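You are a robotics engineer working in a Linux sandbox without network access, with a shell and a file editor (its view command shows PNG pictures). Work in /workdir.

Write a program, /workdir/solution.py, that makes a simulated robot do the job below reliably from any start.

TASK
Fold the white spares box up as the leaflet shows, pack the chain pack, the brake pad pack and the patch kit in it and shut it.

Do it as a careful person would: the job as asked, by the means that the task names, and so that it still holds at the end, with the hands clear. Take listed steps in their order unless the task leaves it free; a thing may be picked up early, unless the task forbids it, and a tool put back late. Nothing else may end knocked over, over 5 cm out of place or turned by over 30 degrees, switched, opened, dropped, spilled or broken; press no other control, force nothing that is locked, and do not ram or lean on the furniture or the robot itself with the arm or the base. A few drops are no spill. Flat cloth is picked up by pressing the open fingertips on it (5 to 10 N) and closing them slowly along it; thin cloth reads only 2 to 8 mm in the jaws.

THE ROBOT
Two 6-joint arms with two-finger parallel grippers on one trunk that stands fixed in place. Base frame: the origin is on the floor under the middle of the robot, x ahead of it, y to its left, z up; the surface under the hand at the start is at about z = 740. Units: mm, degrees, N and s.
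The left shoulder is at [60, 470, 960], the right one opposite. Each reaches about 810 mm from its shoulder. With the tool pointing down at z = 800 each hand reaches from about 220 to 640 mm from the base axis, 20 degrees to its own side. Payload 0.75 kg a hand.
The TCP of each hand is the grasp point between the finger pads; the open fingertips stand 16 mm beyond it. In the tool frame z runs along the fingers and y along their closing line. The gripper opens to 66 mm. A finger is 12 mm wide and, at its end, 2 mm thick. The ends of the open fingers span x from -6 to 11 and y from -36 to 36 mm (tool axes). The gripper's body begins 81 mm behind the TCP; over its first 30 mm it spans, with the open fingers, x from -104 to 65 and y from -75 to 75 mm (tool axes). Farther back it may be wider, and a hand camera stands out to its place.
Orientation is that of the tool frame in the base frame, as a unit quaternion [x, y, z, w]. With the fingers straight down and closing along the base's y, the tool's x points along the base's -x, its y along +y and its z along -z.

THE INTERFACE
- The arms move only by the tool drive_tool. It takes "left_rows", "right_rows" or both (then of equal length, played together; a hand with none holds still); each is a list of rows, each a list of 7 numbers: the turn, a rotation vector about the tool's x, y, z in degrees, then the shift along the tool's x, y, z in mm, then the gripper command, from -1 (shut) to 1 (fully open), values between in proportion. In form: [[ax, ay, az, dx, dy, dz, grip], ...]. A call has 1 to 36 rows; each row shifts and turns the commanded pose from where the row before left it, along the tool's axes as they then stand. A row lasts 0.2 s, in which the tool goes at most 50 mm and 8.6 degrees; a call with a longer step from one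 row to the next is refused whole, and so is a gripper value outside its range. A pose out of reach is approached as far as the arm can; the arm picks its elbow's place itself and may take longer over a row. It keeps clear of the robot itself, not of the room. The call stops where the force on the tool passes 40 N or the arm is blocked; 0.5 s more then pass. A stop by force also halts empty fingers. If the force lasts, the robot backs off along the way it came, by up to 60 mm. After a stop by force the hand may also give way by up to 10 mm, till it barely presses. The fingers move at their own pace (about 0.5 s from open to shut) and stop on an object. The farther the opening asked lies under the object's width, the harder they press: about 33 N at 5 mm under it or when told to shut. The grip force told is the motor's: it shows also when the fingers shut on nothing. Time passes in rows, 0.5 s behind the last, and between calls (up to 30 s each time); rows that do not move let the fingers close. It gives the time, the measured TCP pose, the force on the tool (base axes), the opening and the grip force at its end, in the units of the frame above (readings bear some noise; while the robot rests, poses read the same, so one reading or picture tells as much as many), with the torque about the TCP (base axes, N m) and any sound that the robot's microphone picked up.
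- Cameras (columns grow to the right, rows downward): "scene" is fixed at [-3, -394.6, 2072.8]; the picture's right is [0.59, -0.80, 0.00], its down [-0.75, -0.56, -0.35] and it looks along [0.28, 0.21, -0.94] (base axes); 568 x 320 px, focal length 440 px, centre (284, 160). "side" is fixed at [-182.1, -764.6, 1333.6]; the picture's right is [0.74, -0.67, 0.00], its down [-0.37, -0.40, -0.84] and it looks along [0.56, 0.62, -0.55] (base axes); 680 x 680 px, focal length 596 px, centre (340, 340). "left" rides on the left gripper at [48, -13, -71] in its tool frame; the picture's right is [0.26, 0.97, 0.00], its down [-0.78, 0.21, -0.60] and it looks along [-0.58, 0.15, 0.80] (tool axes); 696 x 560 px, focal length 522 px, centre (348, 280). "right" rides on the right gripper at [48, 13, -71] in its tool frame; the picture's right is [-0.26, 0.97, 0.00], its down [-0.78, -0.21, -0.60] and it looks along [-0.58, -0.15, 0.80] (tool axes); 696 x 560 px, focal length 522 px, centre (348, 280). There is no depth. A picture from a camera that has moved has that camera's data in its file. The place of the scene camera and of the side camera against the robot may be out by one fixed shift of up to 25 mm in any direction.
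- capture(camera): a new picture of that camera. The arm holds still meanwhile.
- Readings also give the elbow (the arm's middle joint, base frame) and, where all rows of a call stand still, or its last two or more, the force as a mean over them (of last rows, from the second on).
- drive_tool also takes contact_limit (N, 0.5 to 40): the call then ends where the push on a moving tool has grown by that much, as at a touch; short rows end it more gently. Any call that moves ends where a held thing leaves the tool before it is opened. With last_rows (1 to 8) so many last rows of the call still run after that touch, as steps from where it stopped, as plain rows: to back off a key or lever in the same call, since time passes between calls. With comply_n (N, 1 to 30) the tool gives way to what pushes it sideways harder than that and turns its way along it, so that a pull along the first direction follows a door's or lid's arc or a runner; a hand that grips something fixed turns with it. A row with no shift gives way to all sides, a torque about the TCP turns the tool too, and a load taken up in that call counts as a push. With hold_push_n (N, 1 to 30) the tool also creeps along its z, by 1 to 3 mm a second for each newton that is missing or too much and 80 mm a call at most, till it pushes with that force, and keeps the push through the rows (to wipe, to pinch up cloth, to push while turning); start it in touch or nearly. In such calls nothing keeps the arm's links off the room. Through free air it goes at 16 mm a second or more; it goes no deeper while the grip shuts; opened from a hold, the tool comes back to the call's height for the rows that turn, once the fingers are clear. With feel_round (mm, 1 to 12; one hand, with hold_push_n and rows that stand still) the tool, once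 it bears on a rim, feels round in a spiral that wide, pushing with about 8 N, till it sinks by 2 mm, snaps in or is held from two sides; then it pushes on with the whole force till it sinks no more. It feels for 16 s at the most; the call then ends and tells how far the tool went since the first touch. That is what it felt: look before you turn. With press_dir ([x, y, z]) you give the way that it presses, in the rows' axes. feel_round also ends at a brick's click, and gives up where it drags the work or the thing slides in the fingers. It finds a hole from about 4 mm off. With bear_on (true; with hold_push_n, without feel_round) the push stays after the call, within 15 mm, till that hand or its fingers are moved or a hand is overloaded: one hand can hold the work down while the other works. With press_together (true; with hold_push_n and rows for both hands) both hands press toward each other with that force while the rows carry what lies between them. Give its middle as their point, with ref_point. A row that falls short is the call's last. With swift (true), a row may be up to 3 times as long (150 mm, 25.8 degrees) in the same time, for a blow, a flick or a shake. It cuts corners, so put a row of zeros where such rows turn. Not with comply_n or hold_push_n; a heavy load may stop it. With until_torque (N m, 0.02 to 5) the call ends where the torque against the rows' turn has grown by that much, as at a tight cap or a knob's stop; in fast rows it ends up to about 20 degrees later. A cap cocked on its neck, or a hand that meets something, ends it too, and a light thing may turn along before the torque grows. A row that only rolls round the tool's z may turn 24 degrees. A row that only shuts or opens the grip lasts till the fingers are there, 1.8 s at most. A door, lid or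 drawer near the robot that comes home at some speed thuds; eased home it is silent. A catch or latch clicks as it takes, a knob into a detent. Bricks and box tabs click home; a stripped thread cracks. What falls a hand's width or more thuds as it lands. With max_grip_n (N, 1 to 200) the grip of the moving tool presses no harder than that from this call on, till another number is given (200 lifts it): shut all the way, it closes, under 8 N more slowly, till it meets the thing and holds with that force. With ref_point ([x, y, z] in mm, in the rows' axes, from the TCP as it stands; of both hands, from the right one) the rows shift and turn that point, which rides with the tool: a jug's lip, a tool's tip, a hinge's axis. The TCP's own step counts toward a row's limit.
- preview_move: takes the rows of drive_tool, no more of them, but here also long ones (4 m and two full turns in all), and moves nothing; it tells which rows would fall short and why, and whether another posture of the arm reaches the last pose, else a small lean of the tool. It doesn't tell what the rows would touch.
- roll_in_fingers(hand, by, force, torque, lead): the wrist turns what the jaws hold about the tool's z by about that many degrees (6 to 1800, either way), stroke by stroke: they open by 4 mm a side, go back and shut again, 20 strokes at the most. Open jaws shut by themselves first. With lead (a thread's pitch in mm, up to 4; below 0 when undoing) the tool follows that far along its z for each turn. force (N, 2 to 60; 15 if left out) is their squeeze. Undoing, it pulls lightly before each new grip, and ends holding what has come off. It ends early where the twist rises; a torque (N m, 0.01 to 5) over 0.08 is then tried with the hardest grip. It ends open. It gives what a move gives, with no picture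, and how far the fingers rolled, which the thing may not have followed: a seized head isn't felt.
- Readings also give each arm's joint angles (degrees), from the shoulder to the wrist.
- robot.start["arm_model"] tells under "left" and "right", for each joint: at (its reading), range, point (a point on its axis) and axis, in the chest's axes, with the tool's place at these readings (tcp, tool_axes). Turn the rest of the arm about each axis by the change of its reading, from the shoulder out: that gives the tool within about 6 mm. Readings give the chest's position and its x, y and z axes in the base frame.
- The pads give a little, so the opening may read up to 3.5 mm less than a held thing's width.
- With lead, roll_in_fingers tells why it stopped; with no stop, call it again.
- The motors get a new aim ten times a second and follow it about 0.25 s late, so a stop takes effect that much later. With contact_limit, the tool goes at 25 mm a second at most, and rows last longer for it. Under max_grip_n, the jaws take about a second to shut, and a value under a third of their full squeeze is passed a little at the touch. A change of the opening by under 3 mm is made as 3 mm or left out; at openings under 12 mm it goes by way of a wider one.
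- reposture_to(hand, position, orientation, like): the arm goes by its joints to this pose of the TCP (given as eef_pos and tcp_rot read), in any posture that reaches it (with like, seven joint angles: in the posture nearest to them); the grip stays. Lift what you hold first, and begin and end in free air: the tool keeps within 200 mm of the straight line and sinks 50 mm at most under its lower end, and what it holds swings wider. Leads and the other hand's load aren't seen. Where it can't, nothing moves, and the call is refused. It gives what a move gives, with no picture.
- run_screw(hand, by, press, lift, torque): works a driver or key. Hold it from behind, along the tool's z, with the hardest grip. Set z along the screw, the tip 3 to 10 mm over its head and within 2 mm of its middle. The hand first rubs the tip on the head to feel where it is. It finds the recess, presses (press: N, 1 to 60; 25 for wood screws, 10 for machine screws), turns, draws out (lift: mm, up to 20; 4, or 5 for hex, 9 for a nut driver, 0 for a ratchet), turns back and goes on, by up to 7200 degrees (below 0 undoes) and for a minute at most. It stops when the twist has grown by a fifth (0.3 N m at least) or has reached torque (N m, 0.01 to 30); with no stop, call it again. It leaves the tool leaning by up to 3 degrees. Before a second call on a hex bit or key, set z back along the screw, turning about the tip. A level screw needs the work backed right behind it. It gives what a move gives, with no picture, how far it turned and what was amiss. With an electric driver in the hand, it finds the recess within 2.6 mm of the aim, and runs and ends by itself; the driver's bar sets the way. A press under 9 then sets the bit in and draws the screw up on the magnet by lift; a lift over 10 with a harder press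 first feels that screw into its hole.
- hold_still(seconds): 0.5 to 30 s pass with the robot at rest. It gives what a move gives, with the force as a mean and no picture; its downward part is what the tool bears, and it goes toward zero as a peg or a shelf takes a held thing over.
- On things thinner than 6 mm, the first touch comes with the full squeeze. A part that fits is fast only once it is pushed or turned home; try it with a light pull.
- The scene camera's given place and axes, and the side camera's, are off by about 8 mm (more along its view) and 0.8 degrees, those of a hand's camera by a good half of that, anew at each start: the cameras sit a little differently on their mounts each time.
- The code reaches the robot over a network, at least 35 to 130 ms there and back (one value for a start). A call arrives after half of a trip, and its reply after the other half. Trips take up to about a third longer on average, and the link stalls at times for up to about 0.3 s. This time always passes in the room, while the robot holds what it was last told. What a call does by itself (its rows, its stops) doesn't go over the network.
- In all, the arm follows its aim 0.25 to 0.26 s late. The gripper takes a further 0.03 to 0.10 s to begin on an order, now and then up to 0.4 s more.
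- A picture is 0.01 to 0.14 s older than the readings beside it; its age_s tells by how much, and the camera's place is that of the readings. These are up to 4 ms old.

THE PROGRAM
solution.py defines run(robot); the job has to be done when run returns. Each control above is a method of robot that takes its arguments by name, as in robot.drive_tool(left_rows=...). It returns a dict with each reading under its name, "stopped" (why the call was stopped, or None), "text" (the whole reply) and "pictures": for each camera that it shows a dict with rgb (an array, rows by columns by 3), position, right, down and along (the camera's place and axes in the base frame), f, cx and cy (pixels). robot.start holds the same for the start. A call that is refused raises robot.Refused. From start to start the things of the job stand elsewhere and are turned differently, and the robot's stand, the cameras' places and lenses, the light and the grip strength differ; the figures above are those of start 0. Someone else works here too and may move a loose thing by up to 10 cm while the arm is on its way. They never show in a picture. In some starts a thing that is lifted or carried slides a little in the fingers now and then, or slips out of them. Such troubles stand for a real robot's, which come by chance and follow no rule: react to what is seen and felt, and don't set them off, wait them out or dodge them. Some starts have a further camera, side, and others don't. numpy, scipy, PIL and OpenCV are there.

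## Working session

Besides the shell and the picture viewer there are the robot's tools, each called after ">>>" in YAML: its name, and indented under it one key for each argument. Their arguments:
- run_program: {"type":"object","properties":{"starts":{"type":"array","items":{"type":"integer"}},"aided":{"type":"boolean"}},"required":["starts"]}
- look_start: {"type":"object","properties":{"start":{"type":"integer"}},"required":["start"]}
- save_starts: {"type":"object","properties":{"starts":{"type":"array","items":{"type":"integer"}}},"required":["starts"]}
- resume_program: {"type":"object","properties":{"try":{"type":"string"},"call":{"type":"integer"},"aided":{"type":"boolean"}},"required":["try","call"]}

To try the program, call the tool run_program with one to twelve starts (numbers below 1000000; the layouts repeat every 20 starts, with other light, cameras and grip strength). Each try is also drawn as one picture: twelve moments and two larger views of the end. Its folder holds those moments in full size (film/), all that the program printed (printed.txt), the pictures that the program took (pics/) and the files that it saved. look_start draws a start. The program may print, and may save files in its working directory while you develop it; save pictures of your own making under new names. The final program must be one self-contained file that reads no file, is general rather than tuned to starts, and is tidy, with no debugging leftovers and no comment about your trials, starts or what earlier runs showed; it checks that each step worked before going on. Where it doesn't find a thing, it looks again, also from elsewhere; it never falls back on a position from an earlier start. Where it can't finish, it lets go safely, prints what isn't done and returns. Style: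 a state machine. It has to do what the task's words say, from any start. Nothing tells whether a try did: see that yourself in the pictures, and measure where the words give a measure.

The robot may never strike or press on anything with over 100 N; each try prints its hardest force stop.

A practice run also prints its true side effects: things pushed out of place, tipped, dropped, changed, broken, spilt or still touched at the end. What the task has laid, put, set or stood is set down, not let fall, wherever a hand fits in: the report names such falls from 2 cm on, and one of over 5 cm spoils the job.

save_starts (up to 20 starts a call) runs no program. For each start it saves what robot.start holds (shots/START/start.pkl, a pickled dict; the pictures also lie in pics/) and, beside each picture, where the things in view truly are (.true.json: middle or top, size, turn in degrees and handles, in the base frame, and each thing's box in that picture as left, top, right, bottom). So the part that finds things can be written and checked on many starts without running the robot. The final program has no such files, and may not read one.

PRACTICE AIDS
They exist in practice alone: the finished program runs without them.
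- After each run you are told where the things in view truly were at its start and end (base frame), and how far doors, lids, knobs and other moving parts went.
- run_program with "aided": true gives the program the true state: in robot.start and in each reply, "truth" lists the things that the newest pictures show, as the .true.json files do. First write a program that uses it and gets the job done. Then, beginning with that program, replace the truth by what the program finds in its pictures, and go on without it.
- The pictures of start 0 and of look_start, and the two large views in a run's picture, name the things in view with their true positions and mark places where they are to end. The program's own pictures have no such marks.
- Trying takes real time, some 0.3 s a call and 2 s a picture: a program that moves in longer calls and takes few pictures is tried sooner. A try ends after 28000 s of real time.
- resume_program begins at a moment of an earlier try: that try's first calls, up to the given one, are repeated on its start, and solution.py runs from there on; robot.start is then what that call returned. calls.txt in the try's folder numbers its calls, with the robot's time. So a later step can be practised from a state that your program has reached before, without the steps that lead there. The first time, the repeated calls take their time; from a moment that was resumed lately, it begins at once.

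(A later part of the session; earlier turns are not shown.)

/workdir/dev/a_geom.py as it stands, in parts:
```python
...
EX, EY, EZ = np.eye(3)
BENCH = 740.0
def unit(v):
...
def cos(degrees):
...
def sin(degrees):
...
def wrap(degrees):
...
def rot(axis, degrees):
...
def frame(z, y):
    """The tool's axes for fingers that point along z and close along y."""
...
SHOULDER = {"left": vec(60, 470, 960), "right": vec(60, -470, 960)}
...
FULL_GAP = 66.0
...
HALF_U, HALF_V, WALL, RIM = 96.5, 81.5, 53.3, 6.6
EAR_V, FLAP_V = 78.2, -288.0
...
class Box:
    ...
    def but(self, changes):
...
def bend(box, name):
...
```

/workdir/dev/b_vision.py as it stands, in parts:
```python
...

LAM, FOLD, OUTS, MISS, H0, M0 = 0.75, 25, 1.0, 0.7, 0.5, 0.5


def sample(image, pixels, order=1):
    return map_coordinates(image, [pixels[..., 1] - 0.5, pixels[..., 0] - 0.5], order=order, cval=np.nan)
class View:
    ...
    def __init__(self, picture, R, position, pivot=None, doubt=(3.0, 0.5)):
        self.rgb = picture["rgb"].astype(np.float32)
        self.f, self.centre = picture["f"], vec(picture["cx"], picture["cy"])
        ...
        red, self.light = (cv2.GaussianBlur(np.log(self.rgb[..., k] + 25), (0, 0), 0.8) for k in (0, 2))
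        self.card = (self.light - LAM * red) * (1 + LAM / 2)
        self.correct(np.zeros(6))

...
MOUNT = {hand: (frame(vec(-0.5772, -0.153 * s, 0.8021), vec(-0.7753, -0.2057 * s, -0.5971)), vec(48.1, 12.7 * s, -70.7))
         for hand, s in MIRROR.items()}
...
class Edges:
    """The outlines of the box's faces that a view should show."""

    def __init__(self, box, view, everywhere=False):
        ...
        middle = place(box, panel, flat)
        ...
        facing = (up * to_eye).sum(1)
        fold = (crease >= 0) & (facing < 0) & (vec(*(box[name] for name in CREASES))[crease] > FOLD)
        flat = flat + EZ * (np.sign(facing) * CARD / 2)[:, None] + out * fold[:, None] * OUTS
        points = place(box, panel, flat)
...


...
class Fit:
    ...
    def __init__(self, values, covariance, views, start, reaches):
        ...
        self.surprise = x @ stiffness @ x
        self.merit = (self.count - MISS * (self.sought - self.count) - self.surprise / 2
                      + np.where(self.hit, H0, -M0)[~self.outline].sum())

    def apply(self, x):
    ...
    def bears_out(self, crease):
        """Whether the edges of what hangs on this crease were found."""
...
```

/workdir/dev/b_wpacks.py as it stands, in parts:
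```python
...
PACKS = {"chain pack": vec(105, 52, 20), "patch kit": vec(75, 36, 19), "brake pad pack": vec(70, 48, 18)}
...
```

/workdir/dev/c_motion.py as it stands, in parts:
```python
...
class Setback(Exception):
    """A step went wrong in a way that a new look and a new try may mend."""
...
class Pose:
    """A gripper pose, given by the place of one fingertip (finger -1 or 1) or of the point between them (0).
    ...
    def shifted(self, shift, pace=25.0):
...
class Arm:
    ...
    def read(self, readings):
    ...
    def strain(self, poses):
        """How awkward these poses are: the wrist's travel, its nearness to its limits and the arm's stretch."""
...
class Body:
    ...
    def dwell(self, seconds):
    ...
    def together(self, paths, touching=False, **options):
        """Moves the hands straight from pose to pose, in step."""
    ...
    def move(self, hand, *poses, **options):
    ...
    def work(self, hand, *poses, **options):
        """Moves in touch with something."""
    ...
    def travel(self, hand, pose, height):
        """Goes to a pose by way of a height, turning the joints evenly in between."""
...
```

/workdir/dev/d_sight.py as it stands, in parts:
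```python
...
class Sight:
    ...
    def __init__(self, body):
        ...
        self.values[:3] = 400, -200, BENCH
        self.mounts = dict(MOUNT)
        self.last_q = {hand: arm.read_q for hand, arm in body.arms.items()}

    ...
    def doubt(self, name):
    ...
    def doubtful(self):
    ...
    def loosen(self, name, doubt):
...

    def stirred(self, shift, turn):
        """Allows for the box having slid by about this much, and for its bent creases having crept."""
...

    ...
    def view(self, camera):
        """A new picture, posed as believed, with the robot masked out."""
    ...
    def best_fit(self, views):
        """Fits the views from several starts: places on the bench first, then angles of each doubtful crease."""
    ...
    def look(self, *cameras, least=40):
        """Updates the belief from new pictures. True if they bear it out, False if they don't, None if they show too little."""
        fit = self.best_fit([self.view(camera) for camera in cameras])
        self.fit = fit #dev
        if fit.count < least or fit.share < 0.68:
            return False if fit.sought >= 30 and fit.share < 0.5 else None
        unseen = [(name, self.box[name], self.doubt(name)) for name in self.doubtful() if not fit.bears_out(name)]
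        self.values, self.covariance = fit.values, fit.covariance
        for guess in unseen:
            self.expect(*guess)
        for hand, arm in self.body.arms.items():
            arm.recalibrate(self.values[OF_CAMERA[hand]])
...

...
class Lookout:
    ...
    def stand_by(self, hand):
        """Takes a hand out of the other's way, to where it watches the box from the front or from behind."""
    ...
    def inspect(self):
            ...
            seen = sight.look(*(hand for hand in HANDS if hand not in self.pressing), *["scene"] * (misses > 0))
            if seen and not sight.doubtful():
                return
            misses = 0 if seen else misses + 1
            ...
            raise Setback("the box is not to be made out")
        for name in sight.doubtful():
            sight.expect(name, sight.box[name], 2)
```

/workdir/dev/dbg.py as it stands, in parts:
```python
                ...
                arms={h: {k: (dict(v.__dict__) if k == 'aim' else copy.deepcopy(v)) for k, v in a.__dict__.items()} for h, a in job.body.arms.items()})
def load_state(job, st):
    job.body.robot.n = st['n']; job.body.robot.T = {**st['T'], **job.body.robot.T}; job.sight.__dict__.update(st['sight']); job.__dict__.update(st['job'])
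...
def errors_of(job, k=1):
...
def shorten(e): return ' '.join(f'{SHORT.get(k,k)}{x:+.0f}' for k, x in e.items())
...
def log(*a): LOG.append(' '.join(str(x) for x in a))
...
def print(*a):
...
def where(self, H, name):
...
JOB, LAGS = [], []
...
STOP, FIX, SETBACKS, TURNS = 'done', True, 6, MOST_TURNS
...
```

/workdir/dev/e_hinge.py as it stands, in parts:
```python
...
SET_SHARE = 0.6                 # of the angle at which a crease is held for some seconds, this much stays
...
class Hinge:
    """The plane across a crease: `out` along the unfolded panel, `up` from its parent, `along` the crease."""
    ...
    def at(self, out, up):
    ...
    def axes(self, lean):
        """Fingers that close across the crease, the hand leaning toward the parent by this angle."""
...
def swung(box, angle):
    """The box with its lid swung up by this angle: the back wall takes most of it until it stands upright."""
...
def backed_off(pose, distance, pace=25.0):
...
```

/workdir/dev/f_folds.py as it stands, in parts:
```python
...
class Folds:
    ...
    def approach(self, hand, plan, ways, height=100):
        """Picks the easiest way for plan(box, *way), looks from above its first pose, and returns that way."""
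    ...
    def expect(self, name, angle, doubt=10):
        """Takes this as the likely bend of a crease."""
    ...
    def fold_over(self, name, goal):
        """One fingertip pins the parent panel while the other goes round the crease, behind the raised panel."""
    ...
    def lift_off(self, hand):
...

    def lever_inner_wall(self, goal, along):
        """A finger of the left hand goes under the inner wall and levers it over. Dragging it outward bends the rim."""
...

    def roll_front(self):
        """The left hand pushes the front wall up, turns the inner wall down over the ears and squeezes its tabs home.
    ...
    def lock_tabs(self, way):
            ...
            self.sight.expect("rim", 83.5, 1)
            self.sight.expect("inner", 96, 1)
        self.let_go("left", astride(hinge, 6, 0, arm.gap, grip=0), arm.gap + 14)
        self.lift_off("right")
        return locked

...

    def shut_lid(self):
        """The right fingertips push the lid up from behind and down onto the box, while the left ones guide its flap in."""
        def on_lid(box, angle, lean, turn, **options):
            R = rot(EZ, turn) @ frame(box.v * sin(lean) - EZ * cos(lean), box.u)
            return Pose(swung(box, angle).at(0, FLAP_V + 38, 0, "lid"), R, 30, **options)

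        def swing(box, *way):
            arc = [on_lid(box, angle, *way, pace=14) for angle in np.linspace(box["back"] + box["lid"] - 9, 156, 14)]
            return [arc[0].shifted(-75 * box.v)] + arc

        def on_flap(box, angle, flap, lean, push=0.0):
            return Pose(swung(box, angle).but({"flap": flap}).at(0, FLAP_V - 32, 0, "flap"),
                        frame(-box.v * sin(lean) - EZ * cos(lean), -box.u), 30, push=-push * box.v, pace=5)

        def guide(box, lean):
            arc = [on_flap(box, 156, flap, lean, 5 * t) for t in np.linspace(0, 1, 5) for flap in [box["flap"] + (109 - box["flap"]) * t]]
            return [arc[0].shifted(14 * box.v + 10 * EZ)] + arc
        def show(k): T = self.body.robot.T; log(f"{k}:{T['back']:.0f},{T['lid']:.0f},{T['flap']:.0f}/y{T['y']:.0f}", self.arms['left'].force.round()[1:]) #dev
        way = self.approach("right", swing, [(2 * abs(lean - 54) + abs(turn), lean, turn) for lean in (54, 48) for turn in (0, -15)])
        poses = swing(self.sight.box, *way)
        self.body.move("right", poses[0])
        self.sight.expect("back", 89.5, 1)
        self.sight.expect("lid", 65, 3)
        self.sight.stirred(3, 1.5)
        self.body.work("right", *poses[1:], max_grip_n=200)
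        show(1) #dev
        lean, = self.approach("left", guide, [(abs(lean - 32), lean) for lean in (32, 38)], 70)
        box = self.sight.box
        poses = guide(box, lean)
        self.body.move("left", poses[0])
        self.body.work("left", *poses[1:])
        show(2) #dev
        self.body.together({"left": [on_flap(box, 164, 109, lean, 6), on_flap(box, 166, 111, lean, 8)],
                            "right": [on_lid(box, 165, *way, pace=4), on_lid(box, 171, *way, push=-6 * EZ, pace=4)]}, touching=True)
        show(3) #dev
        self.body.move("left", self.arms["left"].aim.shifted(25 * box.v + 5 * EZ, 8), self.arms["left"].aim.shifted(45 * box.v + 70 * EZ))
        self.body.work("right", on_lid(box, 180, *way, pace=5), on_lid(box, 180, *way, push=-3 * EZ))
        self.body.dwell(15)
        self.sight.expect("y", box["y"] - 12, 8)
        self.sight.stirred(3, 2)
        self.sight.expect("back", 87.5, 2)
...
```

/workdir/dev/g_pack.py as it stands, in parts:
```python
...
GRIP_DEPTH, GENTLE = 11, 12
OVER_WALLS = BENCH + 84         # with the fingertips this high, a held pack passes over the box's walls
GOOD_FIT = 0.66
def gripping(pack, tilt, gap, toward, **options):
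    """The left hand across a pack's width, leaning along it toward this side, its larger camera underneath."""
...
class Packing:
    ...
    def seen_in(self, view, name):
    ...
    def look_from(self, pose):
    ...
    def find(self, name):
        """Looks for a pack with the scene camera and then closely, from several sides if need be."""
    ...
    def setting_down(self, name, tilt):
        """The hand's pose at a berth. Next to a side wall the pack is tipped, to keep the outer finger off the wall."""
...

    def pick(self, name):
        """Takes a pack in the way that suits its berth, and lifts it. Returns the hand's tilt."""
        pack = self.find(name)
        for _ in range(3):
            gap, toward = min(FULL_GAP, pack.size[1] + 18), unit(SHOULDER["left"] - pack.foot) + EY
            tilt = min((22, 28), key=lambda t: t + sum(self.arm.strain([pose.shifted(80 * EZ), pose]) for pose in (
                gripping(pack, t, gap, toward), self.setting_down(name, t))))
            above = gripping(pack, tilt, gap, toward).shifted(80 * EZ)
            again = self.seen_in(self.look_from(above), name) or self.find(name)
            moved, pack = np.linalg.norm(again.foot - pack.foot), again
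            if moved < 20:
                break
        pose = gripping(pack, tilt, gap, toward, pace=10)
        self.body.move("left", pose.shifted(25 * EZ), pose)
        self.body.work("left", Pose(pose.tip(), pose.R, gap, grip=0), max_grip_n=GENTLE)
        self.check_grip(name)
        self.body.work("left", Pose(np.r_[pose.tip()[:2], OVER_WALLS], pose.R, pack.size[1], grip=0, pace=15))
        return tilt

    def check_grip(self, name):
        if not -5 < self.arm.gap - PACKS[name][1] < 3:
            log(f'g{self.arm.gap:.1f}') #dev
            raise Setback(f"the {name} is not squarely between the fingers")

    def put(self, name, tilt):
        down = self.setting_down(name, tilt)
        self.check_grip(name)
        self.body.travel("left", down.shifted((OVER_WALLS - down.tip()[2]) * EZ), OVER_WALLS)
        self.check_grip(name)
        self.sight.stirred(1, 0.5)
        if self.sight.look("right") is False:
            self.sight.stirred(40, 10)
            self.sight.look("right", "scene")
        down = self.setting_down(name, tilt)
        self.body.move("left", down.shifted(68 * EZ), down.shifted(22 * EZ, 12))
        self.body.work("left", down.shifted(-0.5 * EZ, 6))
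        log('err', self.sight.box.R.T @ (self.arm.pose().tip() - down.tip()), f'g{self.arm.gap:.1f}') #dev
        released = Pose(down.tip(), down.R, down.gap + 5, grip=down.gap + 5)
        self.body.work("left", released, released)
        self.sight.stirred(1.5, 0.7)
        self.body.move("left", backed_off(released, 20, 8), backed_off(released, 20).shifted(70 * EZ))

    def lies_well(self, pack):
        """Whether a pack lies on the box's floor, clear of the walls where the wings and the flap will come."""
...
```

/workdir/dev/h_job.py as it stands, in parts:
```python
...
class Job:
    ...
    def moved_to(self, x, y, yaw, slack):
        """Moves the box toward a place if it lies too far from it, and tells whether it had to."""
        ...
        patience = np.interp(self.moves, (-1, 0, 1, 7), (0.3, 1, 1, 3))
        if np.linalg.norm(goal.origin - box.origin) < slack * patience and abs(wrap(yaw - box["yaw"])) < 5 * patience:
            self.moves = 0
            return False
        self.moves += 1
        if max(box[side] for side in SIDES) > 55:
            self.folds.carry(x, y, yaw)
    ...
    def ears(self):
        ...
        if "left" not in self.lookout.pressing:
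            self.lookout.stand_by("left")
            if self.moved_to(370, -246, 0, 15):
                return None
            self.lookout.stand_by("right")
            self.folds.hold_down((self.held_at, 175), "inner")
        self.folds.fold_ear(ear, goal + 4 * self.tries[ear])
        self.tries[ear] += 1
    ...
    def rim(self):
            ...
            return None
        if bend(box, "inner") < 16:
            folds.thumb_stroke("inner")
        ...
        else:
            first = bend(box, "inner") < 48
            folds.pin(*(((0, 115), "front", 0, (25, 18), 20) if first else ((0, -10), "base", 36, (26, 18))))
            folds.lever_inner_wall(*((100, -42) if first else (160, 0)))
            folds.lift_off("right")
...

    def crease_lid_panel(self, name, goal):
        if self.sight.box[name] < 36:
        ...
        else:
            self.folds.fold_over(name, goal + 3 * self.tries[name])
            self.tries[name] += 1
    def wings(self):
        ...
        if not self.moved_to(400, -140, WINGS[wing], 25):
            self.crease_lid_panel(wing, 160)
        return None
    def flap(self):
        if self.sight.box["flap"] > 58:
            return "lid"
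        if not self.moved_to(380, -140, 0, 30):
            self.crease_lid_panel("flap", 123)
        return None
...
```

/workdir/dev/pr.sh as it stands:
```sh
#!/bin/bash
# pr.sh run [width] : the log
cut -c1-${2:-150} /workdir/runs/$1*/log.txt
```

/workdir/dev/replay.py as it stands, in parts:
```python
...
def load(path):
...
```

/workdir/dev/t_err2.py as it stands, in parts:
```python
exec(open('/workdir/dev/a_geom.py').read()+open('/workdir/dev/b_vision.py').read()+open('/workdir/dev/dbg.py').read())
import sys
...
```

View /tmp/m.png

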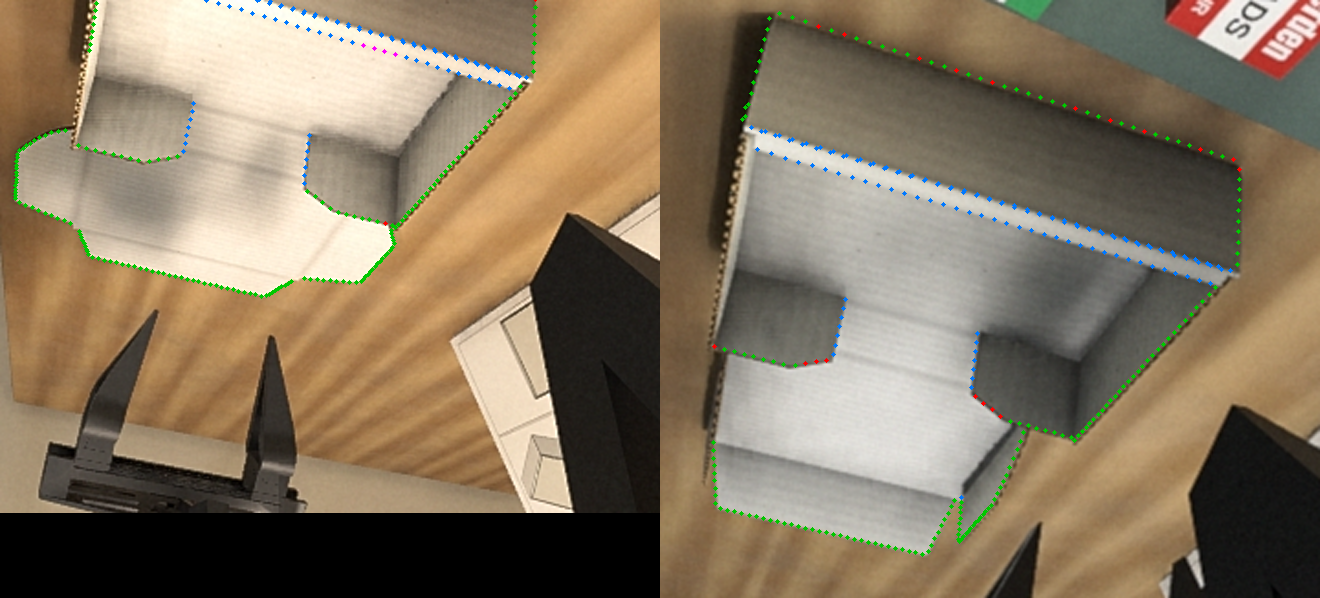

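```bash
cd /workdir/dev; python3 - <<'E'
def sub(f,*pairs):
    s=open(f).read()
    for a,b in pairs:
        assert s.count(a)==1,(f,a,s.count(a)); s=s.replace(a,b)
    open(f,'w').write(s)
sub('b_vision.py',
('LAM, FOLD, OUTS, MISS, H0, M0 = 0.75, 25, 1.0, 0.7, 0.5, 0.5\n\n\n',''),
('''        self.card = (self.light - LAM * red) * (1 + LAM / 2)
''','''        self.card = 1.4 * (self.light - 0.75 * red)          # even in shade, card is bluer than the bench
'''),
('[crease] > FOLD)','[crease] > 25)'),('out * fold[:, None] * OUTS','out * fold[:, None]'),
('''        self.merit = (self.count - MISS * (self.sought - self.count) - self.surprise / 2
                      + np.where(self.hit, H0, -M0)[~self.outline].sum())
''','''        self.merit = self.count - 0.7 * (self.sought - self.count) + (self.hit - 0.5)[~self.outline].sum() - self.surprise / 2
'''),
('"""The outlines of the box\'s faces that a view should show."""','"""The outlines of the box\'s faces, and the ridges of its folds, that a view should show."""'))
sub('d_sight.py',
('''        self.mounts = dict(MOUNT)
''','''        self.mounts, self.guesses = dict(MOUNT), []
'''),
('''    def stirred(self''','''    def either(self, creases, *outcomes):
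        """Takes these creases to stand in one of several ways, each given by their angles and one doubt."""
        self.guesses = [[(name, angle, doubt) for name, angle in zip(creases, angles)] for *angles, doubt in outcomes]
        self.assume(self.guesses[0])
        if len(outcomes) == 1:
            self.guesses = []

    def assume(self, guess):
        self.values, self.covariance = self.values.copy(), self.covariance.copy()
        for expected in guess:
            self.expect(*expected)
        return self

    def stirred(self'''),
('''        fit = self.best_fit([self.view(camera) for camera in cameras])
        self.fit = fit #dev
        if fit.count < least or fit.share < 0.68:
            return False if fit.sought >= 30 and fit.share < 0.5 else None
        unseen = [(name, self.box[name], self.doubt(name)) for name in self.doubtful() if not fit.bears_out(name)]
        self.values, self.covariance = fit.values, fit.covariance
        for guess in unseen:
            self.expect(*guess)
''','''        views = [self.view(camera) for camera in cameras]
        fits = [(copy.copy(self).assume(guess).best_fit(views), guess) for guess in self.guesses or [[]]]
        fit, best = max(fits, key=lambda pair: pair[0].merit)
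        self.fit = fit #dev
        if len(fits) > 1: log('merits', *(f'{f.merit:.0f}' for f, _ in fits)) #dev
        if fit.count < least or fit.share < 0.68:
            return False if fit.sought >= 30 and fit.share < 0.5 else None
        rivals = [guess for other, guess in fits if other is not fit and other.merit > fit.merit - 15]
        self.assume(best)
        self.guesses = rivals and rivals + [best]
        unseen = [(name, self.box[name], self.doubt(name)) for name in self.doubtful() if not fit.bears_out(name)]
        self.values, self.covariance = fit.values, fit.covariance
        self.assume(unseen)
'''),
('''            if seen and not sight.doubtful():
''','''            if seen and not sight.doubtful() and not sight.guesses:
'''),
('''        for name in sight.doubtful():
            sight.expect(name, sight.box[name], 2)''','''        sight.guesses = []
        sight.assume([(name, sight.box[name], 2) for name in sight.doubtful()])'''))
s=open('f_folds.py').read()
a=s.index('    def lever_inner_wall'); b=s.index('    def roll_front')
s=s[:a]+'''    def lever_inner_wall(self, goal, along, radii):
        """A finger of the left hand goes under the inner wall and levers it over. Dragging it outward bends the rim."""
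        def plan(box, flip, slant):
            hinge, first = Hinge(box, "inner", along, flip, slant), max(0, bend(box, "inner") - 25)
            R, poses = hinge.axes(-41), []
            for angle in np.linspace(first, goal, 11):
                rim, radius = max(angle - 20 - box["inner"], angle / 3), np.interp(angle, (40, goal), radii)
                tip = box.but({"rim": rim, "inner": angle - rim}).at(along, HALF_V + WALL + RIM + radius, 0, "inner")
                gap = FULL_GAP - (40 * min(1, angle / 65) if along else 0)
                push = 10 * min(1, (angle - first) / 60) * (hinge.up * cos(angle - 37) - hinge.out * sin(angle - 37))
                poses.append(Pose(tip, R, gap, hinge.outer, push, pace=8))
            entry = (60 - radii[0]) * hinge.out
            return [poses[0].shifted(entry + 9 * hinge.out + 14 * hinge.up), poses[0].shifted(entry, 6)] + poses
        poses = plan(self.sight.box, *self.approach("left", plan, [(abs(slant), flip, slant) for flip in (1, -1) for slant in (0, -10, -20)]))
        self.sight.stirred(5, 2)
        self.sight.loosen("inner", 15)
        self.body.move("left", poses[0])
        self.body.work("left", *poses[1:], max_grip_n=200)
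        self.body.dwell(8)
        T = self.body.robot.T; log(f"{T['front']:.0f},{T['rim']:.0f},{T['inner']:.0f}") #dev
        inner = max(18, self.sight.box["inner"] + 4)
        self.sight.expect("rim", SET_SHARE * (goal + 8) - inner, 8)
        self.sight.expect("inner", inner, 10)
        self.sight.loosen("front", 2.5)
        self.body.work("left", *poses[-2:-9:-1], backed_off(poses[-8], 50))
        self.lift_off("left")

'''+s[b:]
a=s.index('    def shut_lid')
s=s[:a]+'''    def shut_lid(self):
        """The right fingertips push the lid up from behind and down onto the box, while the left ones guide its flap in.

        A lid whose crease is bent already is pushed at its foot first, so that the back wall leads.
        """
        def on_lid(box, lean, turn, radius=115, **options):
            R = rot(EZ, turn) @ frame(box.v * sin(lean) - EZ * cos(lean), box.u)
            return Pose(box.at(0, -HALF_V - WALL - radius, 0, "lid"), R, 30, **options)

        def swing(box, *way):
            if box["lid"] < 20:
                arc = [on_lid(swung(box, angle), *way, pace=14) for angle in np.linspace(box["back"] + box["lid"] - 9, 156, 14)]
            else:
                arc = [on_lid(box.but({"back": np.interp(t, (0, 0.5), (box["back"] - 9, 91)),
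                                       "lid": box["lid"] + (66 - box["lid"]) * min(1, 1.3 * t)}),
                              *way, np.interp(t, (0.5, 1), (12, 115)), pace=10) for t in np.linspace(0, 1, 13)]
            return [arc[0].shifted(-75 * box.v)] + arc

        def on_flap(box, lean, push=0.0):
            return Pose(box.at(0, FLAP_V - 37, 0, "flap"), frame(-box.v * sin(lean) - EZ * cos(lean), -box.u), 30,
                        push=-push * box.v, pace=5)

        def guide(box, lean):
            arc = [on_flap(box.but({"lid": box["lid"] - t, "flap": box["flap"] + (108 - box["flap"]) * t}), lean, 4 * t)
                   for t in np.linspace(0, 1, 5)]
            return [arc[0].shifted(14 * box.v + 10 * EZ)] + arc
        def show(k): T = self.body.robot.T; log(f"{k}:{T['back']:.0f},{T['lid']:.0f},{T['flap']:.0f}/y{T['y']:.0f}") #dev
        way = self.approach("right", swing, [(2 * abs(lean - 54) + abs(turn), lean, turn) for lean in (54, 48) for turn in (0, -15)])
        poses, creases, flap = swing(self.sight.box, *way), ("back", "lid", "flap"), self.sight.box["flap"]
        sprung_open = [(back, lid, flap, 7) for back, lid in ((48, 20), (52, 46), (68, 56), (86, 72))]
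        self.body.move("right", poses[0])
        self.sight.stirred(3, 1.5)
        try:
            self.body.work("right", *poses[1:], max_grip_n=200)
            self.sight.assume([("back", 89.5, 1.5), ("lid", 66, 2.5)])
            show(1) #dev
            lean, = self.approach("left", guide, [(abs(lean - 32), lean) for lean in (32, 38)], 70)
            box = self.sight.box
            poses = guide(box, lean)
            log(shorten(errors_of(JOB[0], .3))) #dev
            self.body.move("left", poses[0])
            self.body.work("left", *poses[1:])
            show(2) #dev
            entered = on_flap(swung(box, 163).but({"flap": 108}), lean, 4)
            self.body.together({"left": [entered, entered.shifted(3 * box.v - 4 * EZ)],
                                "right": [on_lid(swung(box, 163), *way, pace=4), on_lid(swung(box, 171), *way, push=-4 * EZ, pace=4)]},
                               touching=True)
            show(3) #dev
            self.body.move("left", entered.shifted(25 * box.v + 5 * EZ, 8), entered.shifted(45 * box.v + 70 * EZ))
            self.body.work("right", on_lid(swung(box, 180), *way, pace=5), on_lid(swung(box, 180), *way, push=-3 * EZ))
            self.body.dwell(15)
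            show(4) #dev
            self.lift_off("right")
        finally:
            self.sight.stirred(8, 2)
            self.sight.either(creases, (87.5, 92, 87, 2.5), *sprung_open)
'''
open('f_folds.py','w').write(s)
sub('f_folds.py',
('''            self.sight.expect("inner", 96, 1)
''','''            self.sight.expect("inner", 96, 1)
        else:
            self.sight.either(("front", "rim", "inner"), (50, 65, 40, 14), (88, 78, 92, 3))
'''))
sub('h_job.py',
('if bend(box, "inner") < 16:','if bend(box, "inner") < 9:'),
('((100, -42) if first else (160, 0))','((100, -42, (16, 34)) if first else (160, 0, (20, 20)))'),
('''    def crease_lid_panel(self, name, goal):''','''    def crease_lid_panel(self, name, goals):'''),
('self.folds.fold_over(name, goal + 3 * self.tries[name])','self.folds.fold_over(name, np.interp(self.tries[name], (0, 1, 5), goals))'),
('self.crease_lid_panel(wing, 160)','self.crease_lid_panel(wing, (160, 163, 175))'),
('self.crease_lid_panel("flap", 123)','self.crease_lid_panel("flap", (132, 128, 140))'),
('if self.sight.box["flap"] > 58:','if self.sight.box["flap"] > 70 - self.tries["flap"] // 2:'),
('''        self.lookout.stand_by("right")
        self.packing.put(name, self.packing.pick(name))
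''','''        if self.moved_to(345, -125, -3, 45):
            return None
        self.lookout.stand_by("right")
        self.packing.pack(name)
'''),
('''        self.lookout.stand_by("left")
        self.folds.shut_lid()
''','''        self.lookout.stand_by("left")
        if not self.moved_to(345, -125, -3, 45):
            self.folds.shut_lid()
'''),
('''        if np.linalg.norm(goal.origin - box.origin) < slack * patience and abs(wrap(yaw - box["yaw"])) < 5 * patience:
            self.moves = 0
            return False
        self.moves += 1
''','''        if np.linalg.norm(goal.origin - box.origin) < slack * patience and abs(wrap(yaw - box["yaw"])) < max(5, slack / 5) * patience:
            self.moves = 0
            return False
        self.moves, self.unsure = self.moves + 1, True
'''))
s=open('g_pack.py').read()
a=s.index('    def pick(self'); b=s.index('    def lies_well')
s=s[:a]+'''    def pick(self, name):
        """Takes a pack in the way that suits its berth. Returns the hand's pose and its tilt."""
        pack = self.find(name)
        for _ in range(3):
            gap, toward = min(FULL_GAP, pack.size[1] + 18), unit(SHOULDER["left"] - pack.foot) + EY
            tilt = min((22, 28), key=lambda t: t + sum(self.arm.strain([pose.shifted(80 * EZ), pose]) for pose in (
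                gripping(pack, t, gap, toward), self.setting_down(name, t))))
            above = gripping(pack, tilt, gap, toward).shifted(80 * EZ)
            again = self.seen_in(self.look_from(above), name) or self.find(name)
            moved, pack = np.linalg.norm(again.foot - pack.foot), again
            if moved < 20:
                break
        pose = gripping(pack, tilt, gap, toward, pace=10)
        self.body.move("left", pose.shifted(25 * EZ), pose)
        self.body.work("left", Pose(pose.tip(), pose.R, gap, grip=0), max_grip_n=GENTLE)
        self.check_grip(name)
        return Pose(pose.tip(), pose.R, pack.size[1], grip=0), tilt

    def holds(self, name):
        return -5 < self.arm.gap - PACKS[name][1] < 3 and self.arm.squeeze > 3

    def check_grip(self, name):
        if not self.holds(name):
            log(f'g{self.arm.gap:.1f}N{self.arm.squeeze:.0f}') #dev
            raise Setback(f"the {name} is not squarely between the fingers")

    def hover(self, name, pose):
        self.body.travel("left", pose.shifted((OVER_WALLS - pose.tip()[2]) * EZ), OVER_WALLS)
        self.check_grip(name)

    def set_down(self, down):
        self.body.move("left", down.shifted(68 * EZ), down.shifted(22 * EZ, 12))
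        self.body.work("left", down.shifted(-0.5 * EZ, 6))
        log('err', self.sight.box.R.T @ (self.arm.pose().tip() - down.tip()), f'g{self.arm.gap:.1f}') #dev
        released = Pose(down.tip(), down.R, down.gap + 5, grip=down.gap + 5)
        self.body.work("left", released, released)
        self.sight.stirred(1.5, 0.7)
        self.body.move("left", backed_off(released, 20, 8), backed_off(released, 20).shifted(70 * EZ))

    def pack(self, name):
        """Puts a pack in its berth, or back where it lay if the box isn't where it should be."""
        taken, tilt = self.pick(name)
        try:
            self.body.work("left", taken.shifted((OVER_WALLS - taken.tip()[2]) * EZ, 15))
            self.check_grip(name)
            self.hover(name, self.setting_down(name, tilt))
            self.sight.stirred(2, 1)
            if not self.sight.look("right"):
                raise Setback("the box is not where it was")
            self.set_down(self.setting_down(name, tilt))
        except (Setback, self.body.robot.Refused):
            if self.holds(name):
                self.arm.aim = Pose(self.arm.aim.tip(), self.arm.aim.R, taken.gap, grip=0)
                self.hover(name, taken)
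                self.set_down(taken)
            raise

'''+s[b:]
s=s.replace('OVER_WALLS = BENCH + 84 ','OVER_WALLS = BENCH + 110')
open('g_pack.py','w').write(s)
E
sed -i 's/^def load_state(job, st):/def load_state(job, st):\n    job.sight.guesses = []/' dbg.py; sed -i 's/^STOP, FIX, SETBACKS, TURNS = .*/STOP, FIX, SETBACKS, TURNS = "done", False, 12, MOST_TURNS/' dbg.py
ls ../runs/082_start2/look_25*; echo "STOP='wings'; SETBACKS=3" > z.py; ./build.sh z.py 082_start2/look_254.pkl; cat build.sh; python3 -c "
import pickle;d=pickle.load(open('../runs/082_start2/look_254.pkl','rb'));print(d['state']['n'],d['state']['job'])"
```

```text
../runs/082_start2/look_254.pkl
../runs/082_start2/look_256.pkl
#!/bin/bash
# build.sh extra.py [checkpoint.pkl]
cd /workdir/dev; cat [a-h]_*.py dbg.py $1 > ../solution.py
if [ -n "$2" ]; then python3 - $2 <<'P' >> ../solution.py
import sys,base64,zlib,pickle
d=pickle.load(open('/workdir/runs/'+sys.argv[1],'rb')); d=pickle.dumps(d.get('state',d)); print('CKPT =',base64.b64encode(zlib.compress(d))); print('resume at call',pickle.loads(d)['n'],file=sys.stderr)
P
fi
python3 -m py_compile ../solution.py
252 {'state': 'rim', 'turns': Counter({'sides': 16, 'ears': 6, 'rim': 4, 'survey': 1}), 'tries': Counter({'far side': 1, 'near side': 1, 'far front ear': 1, 'near front ear': 1, 'far back ear': 1, 'near back ear': 1}), 'unsure': True, 'moves': 0, 'held_at': 65, 'locked': False, 'in_box': []}resume at call 252
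```

```bash
cd /workdir/dev; python3 - <<'E'
s=open('f_folds.py').read()
s=s.replace("poses.append(Pose(tip, R, gap, hinge.outer, push, pace=8))","poses.append(Pose(tip, R, gap, hinge.outer, push - 3 * EZ * (angle == 0), pace=8))")
open('f_folds.py','w').write(s)
E
cat > sub.py <<'E'
def sub(f,*pairs):
    s=open(f).read()
    for a,b in pairs:
        assert s.count(a)==1,(f,a,s.count(a)); s=s.replace(a,b)
    open(f,'w').write(s)
E
./build.sh z.py 082_start2/look_254.pkl
```

```text
resume at call 252
```

>>> resume_program:
  try: "082_start2"
  call: 252
  aided: true

```text
start 2: the program ran to its end; ended at 960 s after 160 calls; force stops 1, the hardest at 40 N; side effects: none; picture: runs/084_start2/film.png
truly, at the start (base frame, mm): white spares box middle [361.0, -222.0, 741.0], turned -175.0 degrees; chain pack middle [466.0, 124.0, 759.0], turned -79.0 degrees; white spares box inside top [361.0, -224.0, 743.0], turned -175.0 degrees; brake pad pack middle [380.0, 109.0, 758.0], turned -82.0 degrees; patch kit middle [296.0, 95.0, 758.0], turned -86.0 degrees; white spares box front wall middle [353.0, -114.0, 741.0], turned to -0.0 degrees (shut 90.0, open 0.0); white spares box wall top middle [350.0, -85.0, 741.0], turned to -0.0 degrees (shut 90.0, open 0.0); spares board middle [380.0, 109.0, 744.0], turned -80.0 degrees; white spares box right front ear middle [230.0, -125.0, 741.0], turned to -0.0 degrees (shut 90.0, open 0.0); white spares box inner wall middle [348.0, -55.0, 741.0], turned to -0.0 degrees (shut 90.0, open 0.0); white spares box right side middle [238.0, -232.0, 741.0], turned to 0.0 degrees (shut 90.0, open 0.0); white spares box left front ear middle [475.0, -105.0, 741.0], turned to -0.0 degrees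 (shut 90.0, open 0.0); white spares box left side middle [484.0, -213.0, 741.0], turned to 0.0 degrees (shut 90.0, open 0.0); white spares box back wall middle [370.0, -330.0, 741.0], turned to -0.0 degrees (shut 90.0, open 0.0); white spares box right back ear middle [247.0, -339.0, 741.0], turned to 0.0 degrees (shut 90.0, open 0.0); white spares box left back ear middle [492.0, -320.0, 741.0], turned to 0.0 degrees (shut 90.0, open 0.0)
truly, at the end (base frame, mm): white spares box middle [328.0, -129.0, 742.0], turned 178.0 degrees; chain pack middle [466.0, 124.0, 759.0], turned -79.0 degrees; white spares box inside top [328.0, -131.0, 743.0], turned 178.0 degrees; brake pad pack middle [380.0, 109.0, 758.0], turned -82.0 degrees; patch kit middle [296.0, 95.0, 758.0], turned -86.0 degrees; white spares box right back ear middle [257.0, -203.0, 769.0], turned to 92.7 degrees (shut 90.0, open 0.0); white spares box right side middle [231.0, -125.0, 768.0], turned to 88.8 degrees (shut 90.0, open 0.0); white spares box right lid wing middle [207.0, -338.0, 749.0], turned to 0.2 degrees (shut 90.0, open 0.0); white spares box back wall middle [324.0, -237.0, 742.0], turned to -0.0 degrees (shut 90.0, open 0.0); white spares box right front ear middle [264.0, -47.0, 769.0], turned to 88.7 degrees (shut 90.0, open 0.0); white spares box left back ear middle [393.0, -209.0, 769.0], turned to 92.3 degrees (shut 90.0, open 0.0); white spares box inner wall middle [332.0, -36.0, 803.0], turned to 71.2 degrees (shut 90.0, open 0.0); white spares box lid middle [320.0, -340.0, 749.0], turned to 5.5 degrees (shut 90.0, open 0.0); white spares box wall top middle [333.0, -14.0, 787.0], turned to 25.6 degrees (shut 90.0, open 0.0); white spares box front wall middle [332.0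, -31.0, 763.0], turned to 52.0 degrees (shut 90.0, open 0.0); white spares box left side middle [425.0, -133.0, 768.0], turned to 88.9 degrees (shut 90.0, open 0.0)
truly, parts that move: white spares box front wall turns from 90 (shut) to 0 (open) degrees: -0 at the start, -1.8 to 90.7 on the way, 52 at the end; white spares box wall top turns from 90 (shut) to 0 (open) degrees: -0 at the start, -0.1 to 77.4 on the way, 25.6 at the end; white spares box right front ear turns from 90 (shut) to 0 (open) degrees: -0 at the start, -27.8 to 149.7 on the way, 88.7 at the end; white spares box inner wall turns from 90 (shut) to 0 (open) degrees: -0 at the start, -0 to 124.2 on the way, 71.2 at the end; white spares box right side turns from 90 (shut) to 0 (open) degrees: 0 at the start, 0 to 148.1 on the way, 88.8 at the end; white spares box left front ear turns from 90 (shut) to 0 (open) degrees: -0 at the start, -27.9 to 149.9 on the way, 88.7 at the end; white spares box left side turns from 90 (shut) to 0 (open) degrees: 0 at the start, 0 to 148.3 on the way, 88.9 at the end; white spares box back wall turns from 90 (shut) to 0 (open) degrees: -0 at the start, -6.1 to 2.8 on the way, -0 at the end
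```

```bash
cd /workdir/dev; ./pr.sh 084_start2 260; echo "STOP='done'; SETBACKS=3" > z.py; ./build.sh z.py 082_start4/look_580.pkl
```

```text
252  >  
266 lever  > rim=30 inner=32 | -0,56,57
281 lever  > rim=44 inner=45 | -0,77,79 <284lr rim+19 inner-5 >
291 thumb front  > y=-274 yaw=4 front=17  <286r rim+16 > s5F24 43,62,45/g54/N4/A-4/F16
300 thumb front  > y=-283 front=30  s8F24 66,61,45/g47/N10/A-5/F18
== front @302 t=723
308 carry  > x=332 y=-139 yaw=-4 |
== turned @325 t=768 a:73,44,45/89,89 g66N1i89 [ 4.  4. -4.] b:75,58,57/89,89 g49N0i50 (slip) e:88,66,89/91,91 g29N2i18
367 roll_  > x=311 y=-126 yaw=-0 front=52 rim=31 inner=73 lid=6 || 1:88,50,100/89,89 g33N20i5 -14:89,30,124/89,89 g29N18i9 7:90,42,108/89,89 g32N21i4 -14:89,56,109/89,89 g22N20i10 7:90,59,108/89,89 g20N22i4 -14:90,62,112/89,89 g15N21i6 7:90,68,112/89,89 g9N16i
380 carry  > x=325 yaw=-3 ||
405 roll_  > rim=26 || a:78,31,73/89,89 g66N0i92 [ 1.  2. -1.] b:73,28,92/89,89 g49N14i44 e:79,11,113/92,92 g45N18i34 !! the inner wall does not turn down <412lrs rim+25 lid-5 >
x=328 y=-129 yaw=-2 front=52 rim=26 NFE=89 inner=71 NS=89 FFE=89 FS=89 NBE=93 FBE=92 lid=6resume at call 578
```

```bash
cd /workdir/dev; python3 - <<'E'
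from sub import sub
sub('h_job.py',('((100, -42, (16, 34)) if first else (160, 0, (20, 20)))','((100, -42) if first else (160, 0))'),('first = bend(box, "inner") < 48','first = bend(box, "inner") < 36'))
sub('f_folds.py',('def lever_inner_wall(self, goal, along, radii):','def lever_inner_wall(self, goal, along):'),
('np.interp(angle, (40, goal), radii)','np.interp(angle, (40, goal), (15, 35))'),
('''            entry = (60 - radii[0]) * hinge.out
            return [poses[0].shifted(entry + 9 * hinge.out + 14 * hinge.up), poses[0].shifted(entry, 6)] + poses
''','''            return [poses[0].shifted(54 * hinge.out + 14 * hinge.up), poses[0].shifted(45 * hinge.out, 6)] + poses
'''),
('''        self.body.dwell(8)
        T = self.body.robot.T; log(f"{T['front']:.0f},{T['rim']:.0f},{T['inner']:.0f}") #dev
        inner = max(18, self.sight.box["inner"] + 4)
        self.sight.expect("rim", SET_SHARE * (goal + 8) - inner, 8)
''','''        self.body.dwell(1 if along else 8)
        T = self.body.robot.T; log(f"{T['front']:.0f},{T['rim']:.0f},{T['inner']:.0f}") #dev
        inner = max(18, self.sight.box["inner"] + 4)
        self.sight.expect("rim", SET_SHARE * goal - 12 * bool(along) - inner, 8)
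'''))
E
cat > z.py <<'E'
STOP='done'; SETBACKS=3
def begin(job):
    S=job.sight; S.stirred(25,5); S.either(("back","lid","flap"),(87.5,92,87,2.5),*[(b,l,66,7) for b,l in ((48,20),(52,46),(68,56),(86,72))]); job.unsure=True
E
./build.sh z.py 082_start4/look_580.pkl
```

```text
resume at call 578
```

>>> resume_program:
  try: "082_start4"
  call: 578
  aided: true

```text
start 4: the program ran to its end; ended at 1472 s after 23 calls; force stops 1, the hardest at 44 N; side effects: none; picture: runs/085_start4/film.png
truly, at the start (base frame, mm): white spares box middle [393.0, -241.0, 741.0], turned -169.0 degrees; chain pack middle [471.0, 88.0, 759.0], turned -78.0 degrees; white spares box inside top [394.0, -242.0, 743.0], turned -169.0 degrees; brake pad pack middle [385.0, 72.0, 758.0], turned -82.0 degrees; patch kit middle [301.0, 57.0, 758.0], turned -85.0 degrees; spares board middle [385.0, 72.0, 744.0], turned -80.0 degrees; white spares box inner wall middle [360.0, -76.0, 741.0], turned to -0.0 degrees (shut 90.0, open 0.0); white spares box right side middle [272.0, -265.0, 741.0], turned to 0.0 degrees (shut 90.0, open 0.0); white spares box right back ear middle [294.0, -370.0, 741.0], turned to 0.0 degrees (shut 90.0, open 0.0); white spares box back wall middle [415.0, -347.0, 741.0], turned to -0.0 degrees (shut 90.0, open 0.0); white spares box wall top middle [366.0, -105.0, 741.0], turned to -0.0 degrees (shut 90.0, open 0.0); white spares box front wall middle [372.0, -134.0, 741.0], turned to -0.0 degrees (shut 90.0, open 0.0); white spares box right front ear middle [251.0, -160.0, 741.0], turned to -0.0 degrees (shut 90.0, open 0.0); white spares box right lid wing middle [326.0, -473.0, 741.0], turned to 0.0 degrees (shut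 90.0, open 0.0); white spares box lid middle [435.0, -448.0, 741.0], turned to 0.0 degrees (shut 90.0, open 0.0); white spares box left front ear middle [492.0, -111.0, 741.0], turned to -0.0 degrees (shut 90.0, open 0.0)
truly, at the end (base frame, mm): white spares box middle [369.0, -107.0, 741.0], turned 178.0 degrees; chain pack middle [419.0, -107.0, 753.0], turned -92.0 degrees; white spares box inside top [369.0, -108.0, 743.0], turned 178.0 degrees; brake pad pack middle [313.0, -95.0, 752.0], turned -91.0 degrees; patch kit middle [367.0, -97.0, 752.0], turned -92.0 degrees; white spares box back wall middle [366.0, -189.0, 768.0], turned to 87.8 degrees (shut 90.0, open 0.0); white spares box right back ear middle [300.0, -183.0, 767.0], turned to 89.5 degrees (shut 90.0, open 0.0); white spares box left back ear middle [433.0, -187.0, 767.0], turned to 89.5 degrees (shut 90.0, open 0.0); white spares box lid middle [369.0, -114.0, 791.0], turned to 94.7 degrees (shut 90.0, open 0.0); spares board middle [385.0, 75.0, 744.0], turned -81.0 degrees; white spares box right lid wing middle [279.0, -108.0, 771.0], turned to 95.1 degrees (shut 90.0, open 0.0); white spares box right side middle [273.0, -104.0, 768.0], turned to 91.4 degrees (shut 90.0, open 0.0); white spares box wall top middle [371.0, -28.0, 795.0], turned to 83.3 degrees (shut 90.0, open 0.0); white spares box left lid wing middle [459.0, -114.0, 771.0], turned to 94.2 degrees (shut 90.0, open 0.0); white spares box left side middle [465.0, -110.0, 768.0], turned to 91.2 degrees (shut 90.0, open 0.0); white spares box front wall middle [371.0, -25.0, 768.0], turned to 89.5 degrees (shut 90.0, open 0.0)
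truly, parts that move: white spares box inner wall turns from 90 (shut) to 0 (open) degrees: -0 at the start, -0 to 96.1 on the way, 95.8 at the end; white spares box right side turns from 90 (shut) to 0 (open) degrees: 0 at the start, 0 to 91.4 on the way, 91.4 at the end; white spares box right back ear turns from 90 (shut) to 0 (open) degrees: 0 at the start, 0 to 94.4 on the way, 89.5 at the end; white spares box back wall turns from 90 (shut) to 0 (open) degrees: -0 at the start, -0 to 90.6 on the way, 87.8 at the end; white spares box wall top turns from 90 (shut) to 0 (open) degrees: -0 at the start, -0 to 83.3 on the way, 83.3 at the end; white spares box front wall turns from 90 (shut) to 0 (open) degrees: -0 at the start, -0 to 89.5 on the way, 89.5 at the end; white spares box right front ear turns from 90 (shut) to 0 (open) degrees: -0 at the start, -0 to 89.6 on the way, 89.6 at the end; white spares box right lid wing turns from 90 (shut) to 0 (open) degrees: 0 at the start, 0 to 96.3 on the way, 95.1 at the end
The box is folded, packed and shut.
```

```bash
cd /workdir/dev; ./pr.sh 085_start4 300
```

```text
578  >   merits 77 239 113 314 149 <580lr back+5 >
595 shut_  > back=88 lid=95 flap=85 FBE=90 | 1:90,66,66/y-101 x-8 2:85,71,107/y-101 3:87,88,91/y-107 4:88,95,85/y-107 merits 261 179 184 182 235
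== done @599 t=1447
x=369 y=-107 yaw=-2 inner=96 NS=91 NBE=90 back=88 rim=83 front=90 NFE=90 NW=95 lid=95 FFE=90 flap=85 FW=94 FS=91 FBE=90
```

```bash
cd /workdir/dev; echo "STOP='wings'; SETBACKS=2" > z.py; ./build.sh z.py 082_start2/look_254.pkl
```

```text
resume at call 252
```

>>> resume_program:
  try: "082_start2"
  call: 252
  aided: true

```text
start 2: the program ran to its end; ended at 807 s after 90 calls; force stops 0; side effects: none; picture: runs/086_start2/film.png
truly, at the start (base frame, mm): white spares box middle [361.0, -222.0, 741.0], turned -175.0 degrees; chain pack middle [466.0, 124.0, 759.0], turned -79.0 degrees; white spares box inside top [361.0, -224.0, 743.0], turned -175.0 degrees; brake pad pack middle [380.0, 109.0, 758.0], turned -82.0 degrees; patch kit middle [296.0, 95.0, 758.0], turned -86.0 degrees; white spares box front wall middle [353.0, -114.0, 741.0], turned to -0.0 degrees (shut 90.0, open 0.0); white spares box wall top middle [350.0, -85.0, 741.0], turned to -0.0 degrees (shut 90.0, open 0.0); spares board middle [380.0, 109.0, 744.0], turned -80.0 degrees; white spares box right front ear middle [230.0, -125.0, 741.0], turned to -0.0 degrees (shut 90.0, open 0.0); white spares box inner wall middle [348.0, -55.0, 741.0], turned to -0.0 degrees (shut 90.0, open 0.0); white spares box right side middle [238.0, -232.0, 741.0], turned to 0.0 degrees (shut 90.0, open 0.0); white spares box left front ear middle [475.0, -105.0, 741.0], turned to -0.0 degrees (shut 90.0, open 0.0); white spares box left side middle [484.0, -213.0, 741.0], turned to 0.0 degrees (shut 90.0, open 0.0); white spares box back wall middle [370.0, -330.0, 741.0], turned to -0.0 degrees (shut 90.0, open 0.0); white spares box right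 back ear middle [247.0, -339.0, 741.0], turned to 0.0 degrees (shut 90.0, open 0.0); white spares box left back ear middle [492.0, -320.0, 741.0], turned to 0.0 degrees (shut 90.0, open 0.0)
truly, at the end (base frame, mm): white spares box middle [331.0, -138.0, 742.0], turned 177.0 degrees; chain pack middle [466.0, 124.0, 759.0], turned -79.0 degrees; white spares box inside top [331.0, -140.0, 743.0], turned 177.0 degrees; brake pad pack middle [380.0, 109.0, 758.0], turned -82.0 degrees; patch kit middle [296.0, 95.0, 758.0], turned -86.0 degrees; white spares box lid middle [319.0, -349.0, 741.0], turned to -0.0 degrees (shut 90.0, open 0.0); white spares box right back ear middle [259.0, -211.0, 769.0], turned to 92.8 degrees (shut 90.0, open 0.0); white spares box right lid wing middle [207.0, -346.0, 742.0], turned to 0.2 degrees (shut 90.0, open 0.0); white spares box lid flap middle [314.0, -448.0, 742.0], turned to 0.0 degrees (shut 90.0, open 0.0); white spares box back wall middle [325.0, -246.0, 742.0], turned to -0.0 degrees (shut 90.0, open 0.0); white spares box left back ear middle [394.0, -219.0, 769.0], turned to 92.4 degrees (shut 90.0, open 0.0); spares board middle [380.0, 109.0, 744.0], turned -80.0 degrees; white spares box left lid wing middle [431.0, -359.0, 742.0], turned to 0.3 degrees (shut 90.0, open 0.0); white spares box right side middle [234.0, -133.0, 768.0], turned to 88.9 degrees (shut 90.0, open 0.0); white spares box wall top middle [335.0, -60.0, 795.0], turned to 81.7 degrees (shut 90.0, open 0.0); white spares box left side middle [428.0, -144.0, 768.0], turned to 88.9 degrees (shut 90.0, open 0.0)
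truly, parts that move: white spares box front wall turns from 90 (shut) to 0 (open) degrees: -0 at the start, -0 to 90.5 on the way, 89.5 at the end; white spares box wall top turns from 90 (shut) to 0 (open) degrees: -0 at the start, -0 to 113.4 on the way, 81.7 at the end; white spares box right front ear turns from 90 (shut) to 0 (open) degrees: -0 at the start, -0 to 94.6 on the way, 89.6 at the end; white spares box inner wall turns from 90 (shut) to 0 (open) degrees: -0 at the start, -0 to 106.4 on the way, 97.4 at the end; white spares box right side turns from 90 (shut) to 0 (open) degrees: 0 at the start, 0 to 90.1 on the way, 88.9 at the end; white spares box left front ear turns from 90 (shut) to 0 (open) degrees: -0 at the start, -0 to 94.6 on the way, 89.6 at the end; white spares box left side turns from 90 (shut) to 0 (open) degrees: 0 at the start, 0 to 90.2 on the way, 88.9 at the end; white spares box back wall turns from 90 (shut) to 0 (open) degrees: -0 at the start, -0.4 to 1.3 on the way, -0 at the end
The box is folded, packed and shut.
```

```bash
cd /workdir/dev; ./pr.sh 086_start2 400
```

```text
252  >  
266 lever  > rim=27 inner=28 | -0,55,57
281 lever  > front=7 rim=66 | 6,113,51 <284lr inner+6 >
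291 thumb front  > y=-274 front=22  s7F24 54,76,29/g51/N4/A-2/F19
300 thumb front  > y=-283 yaw=5 front=35  s10F25 76,67,29/g40/N12/A-4/F22
== front @302 t=719
308 carry  > x=331 y=-140 yaw=-3 |
== turned @324 t=763 a:74,67,29/89,88 g66N0i90 [ 2.  4. -3.] b:78,72,45/90,90 g44N1i45 e:89,97,63/90,90 g28N1i8
337 roll_  > front=90 rim=82 inner=97 | 1:88,81,66/90,90 g38N17i3 -14:89,90,73/90,90 g24N20i6 7:90,85,77/90,90 g26N21i3 -14:89,77,93/89,89 g18N16i5 7:90,73,97/89,89 g19N21i3 -14:89,70,104/89,89 g15N20i4 7:90,69,106/89,89 g14N21i3 -14:90,72,106/88,88 g14N21i4 7:90,81,99/89,89 g10N21i3
== wings @340 t=797
== done @340 t=797
x=331 y=-138 yaw=-3 front=90 rim=82 NFE=90 inner=97 NS=89 FFE=90 FS=89 NBE=93 FBE=92
```

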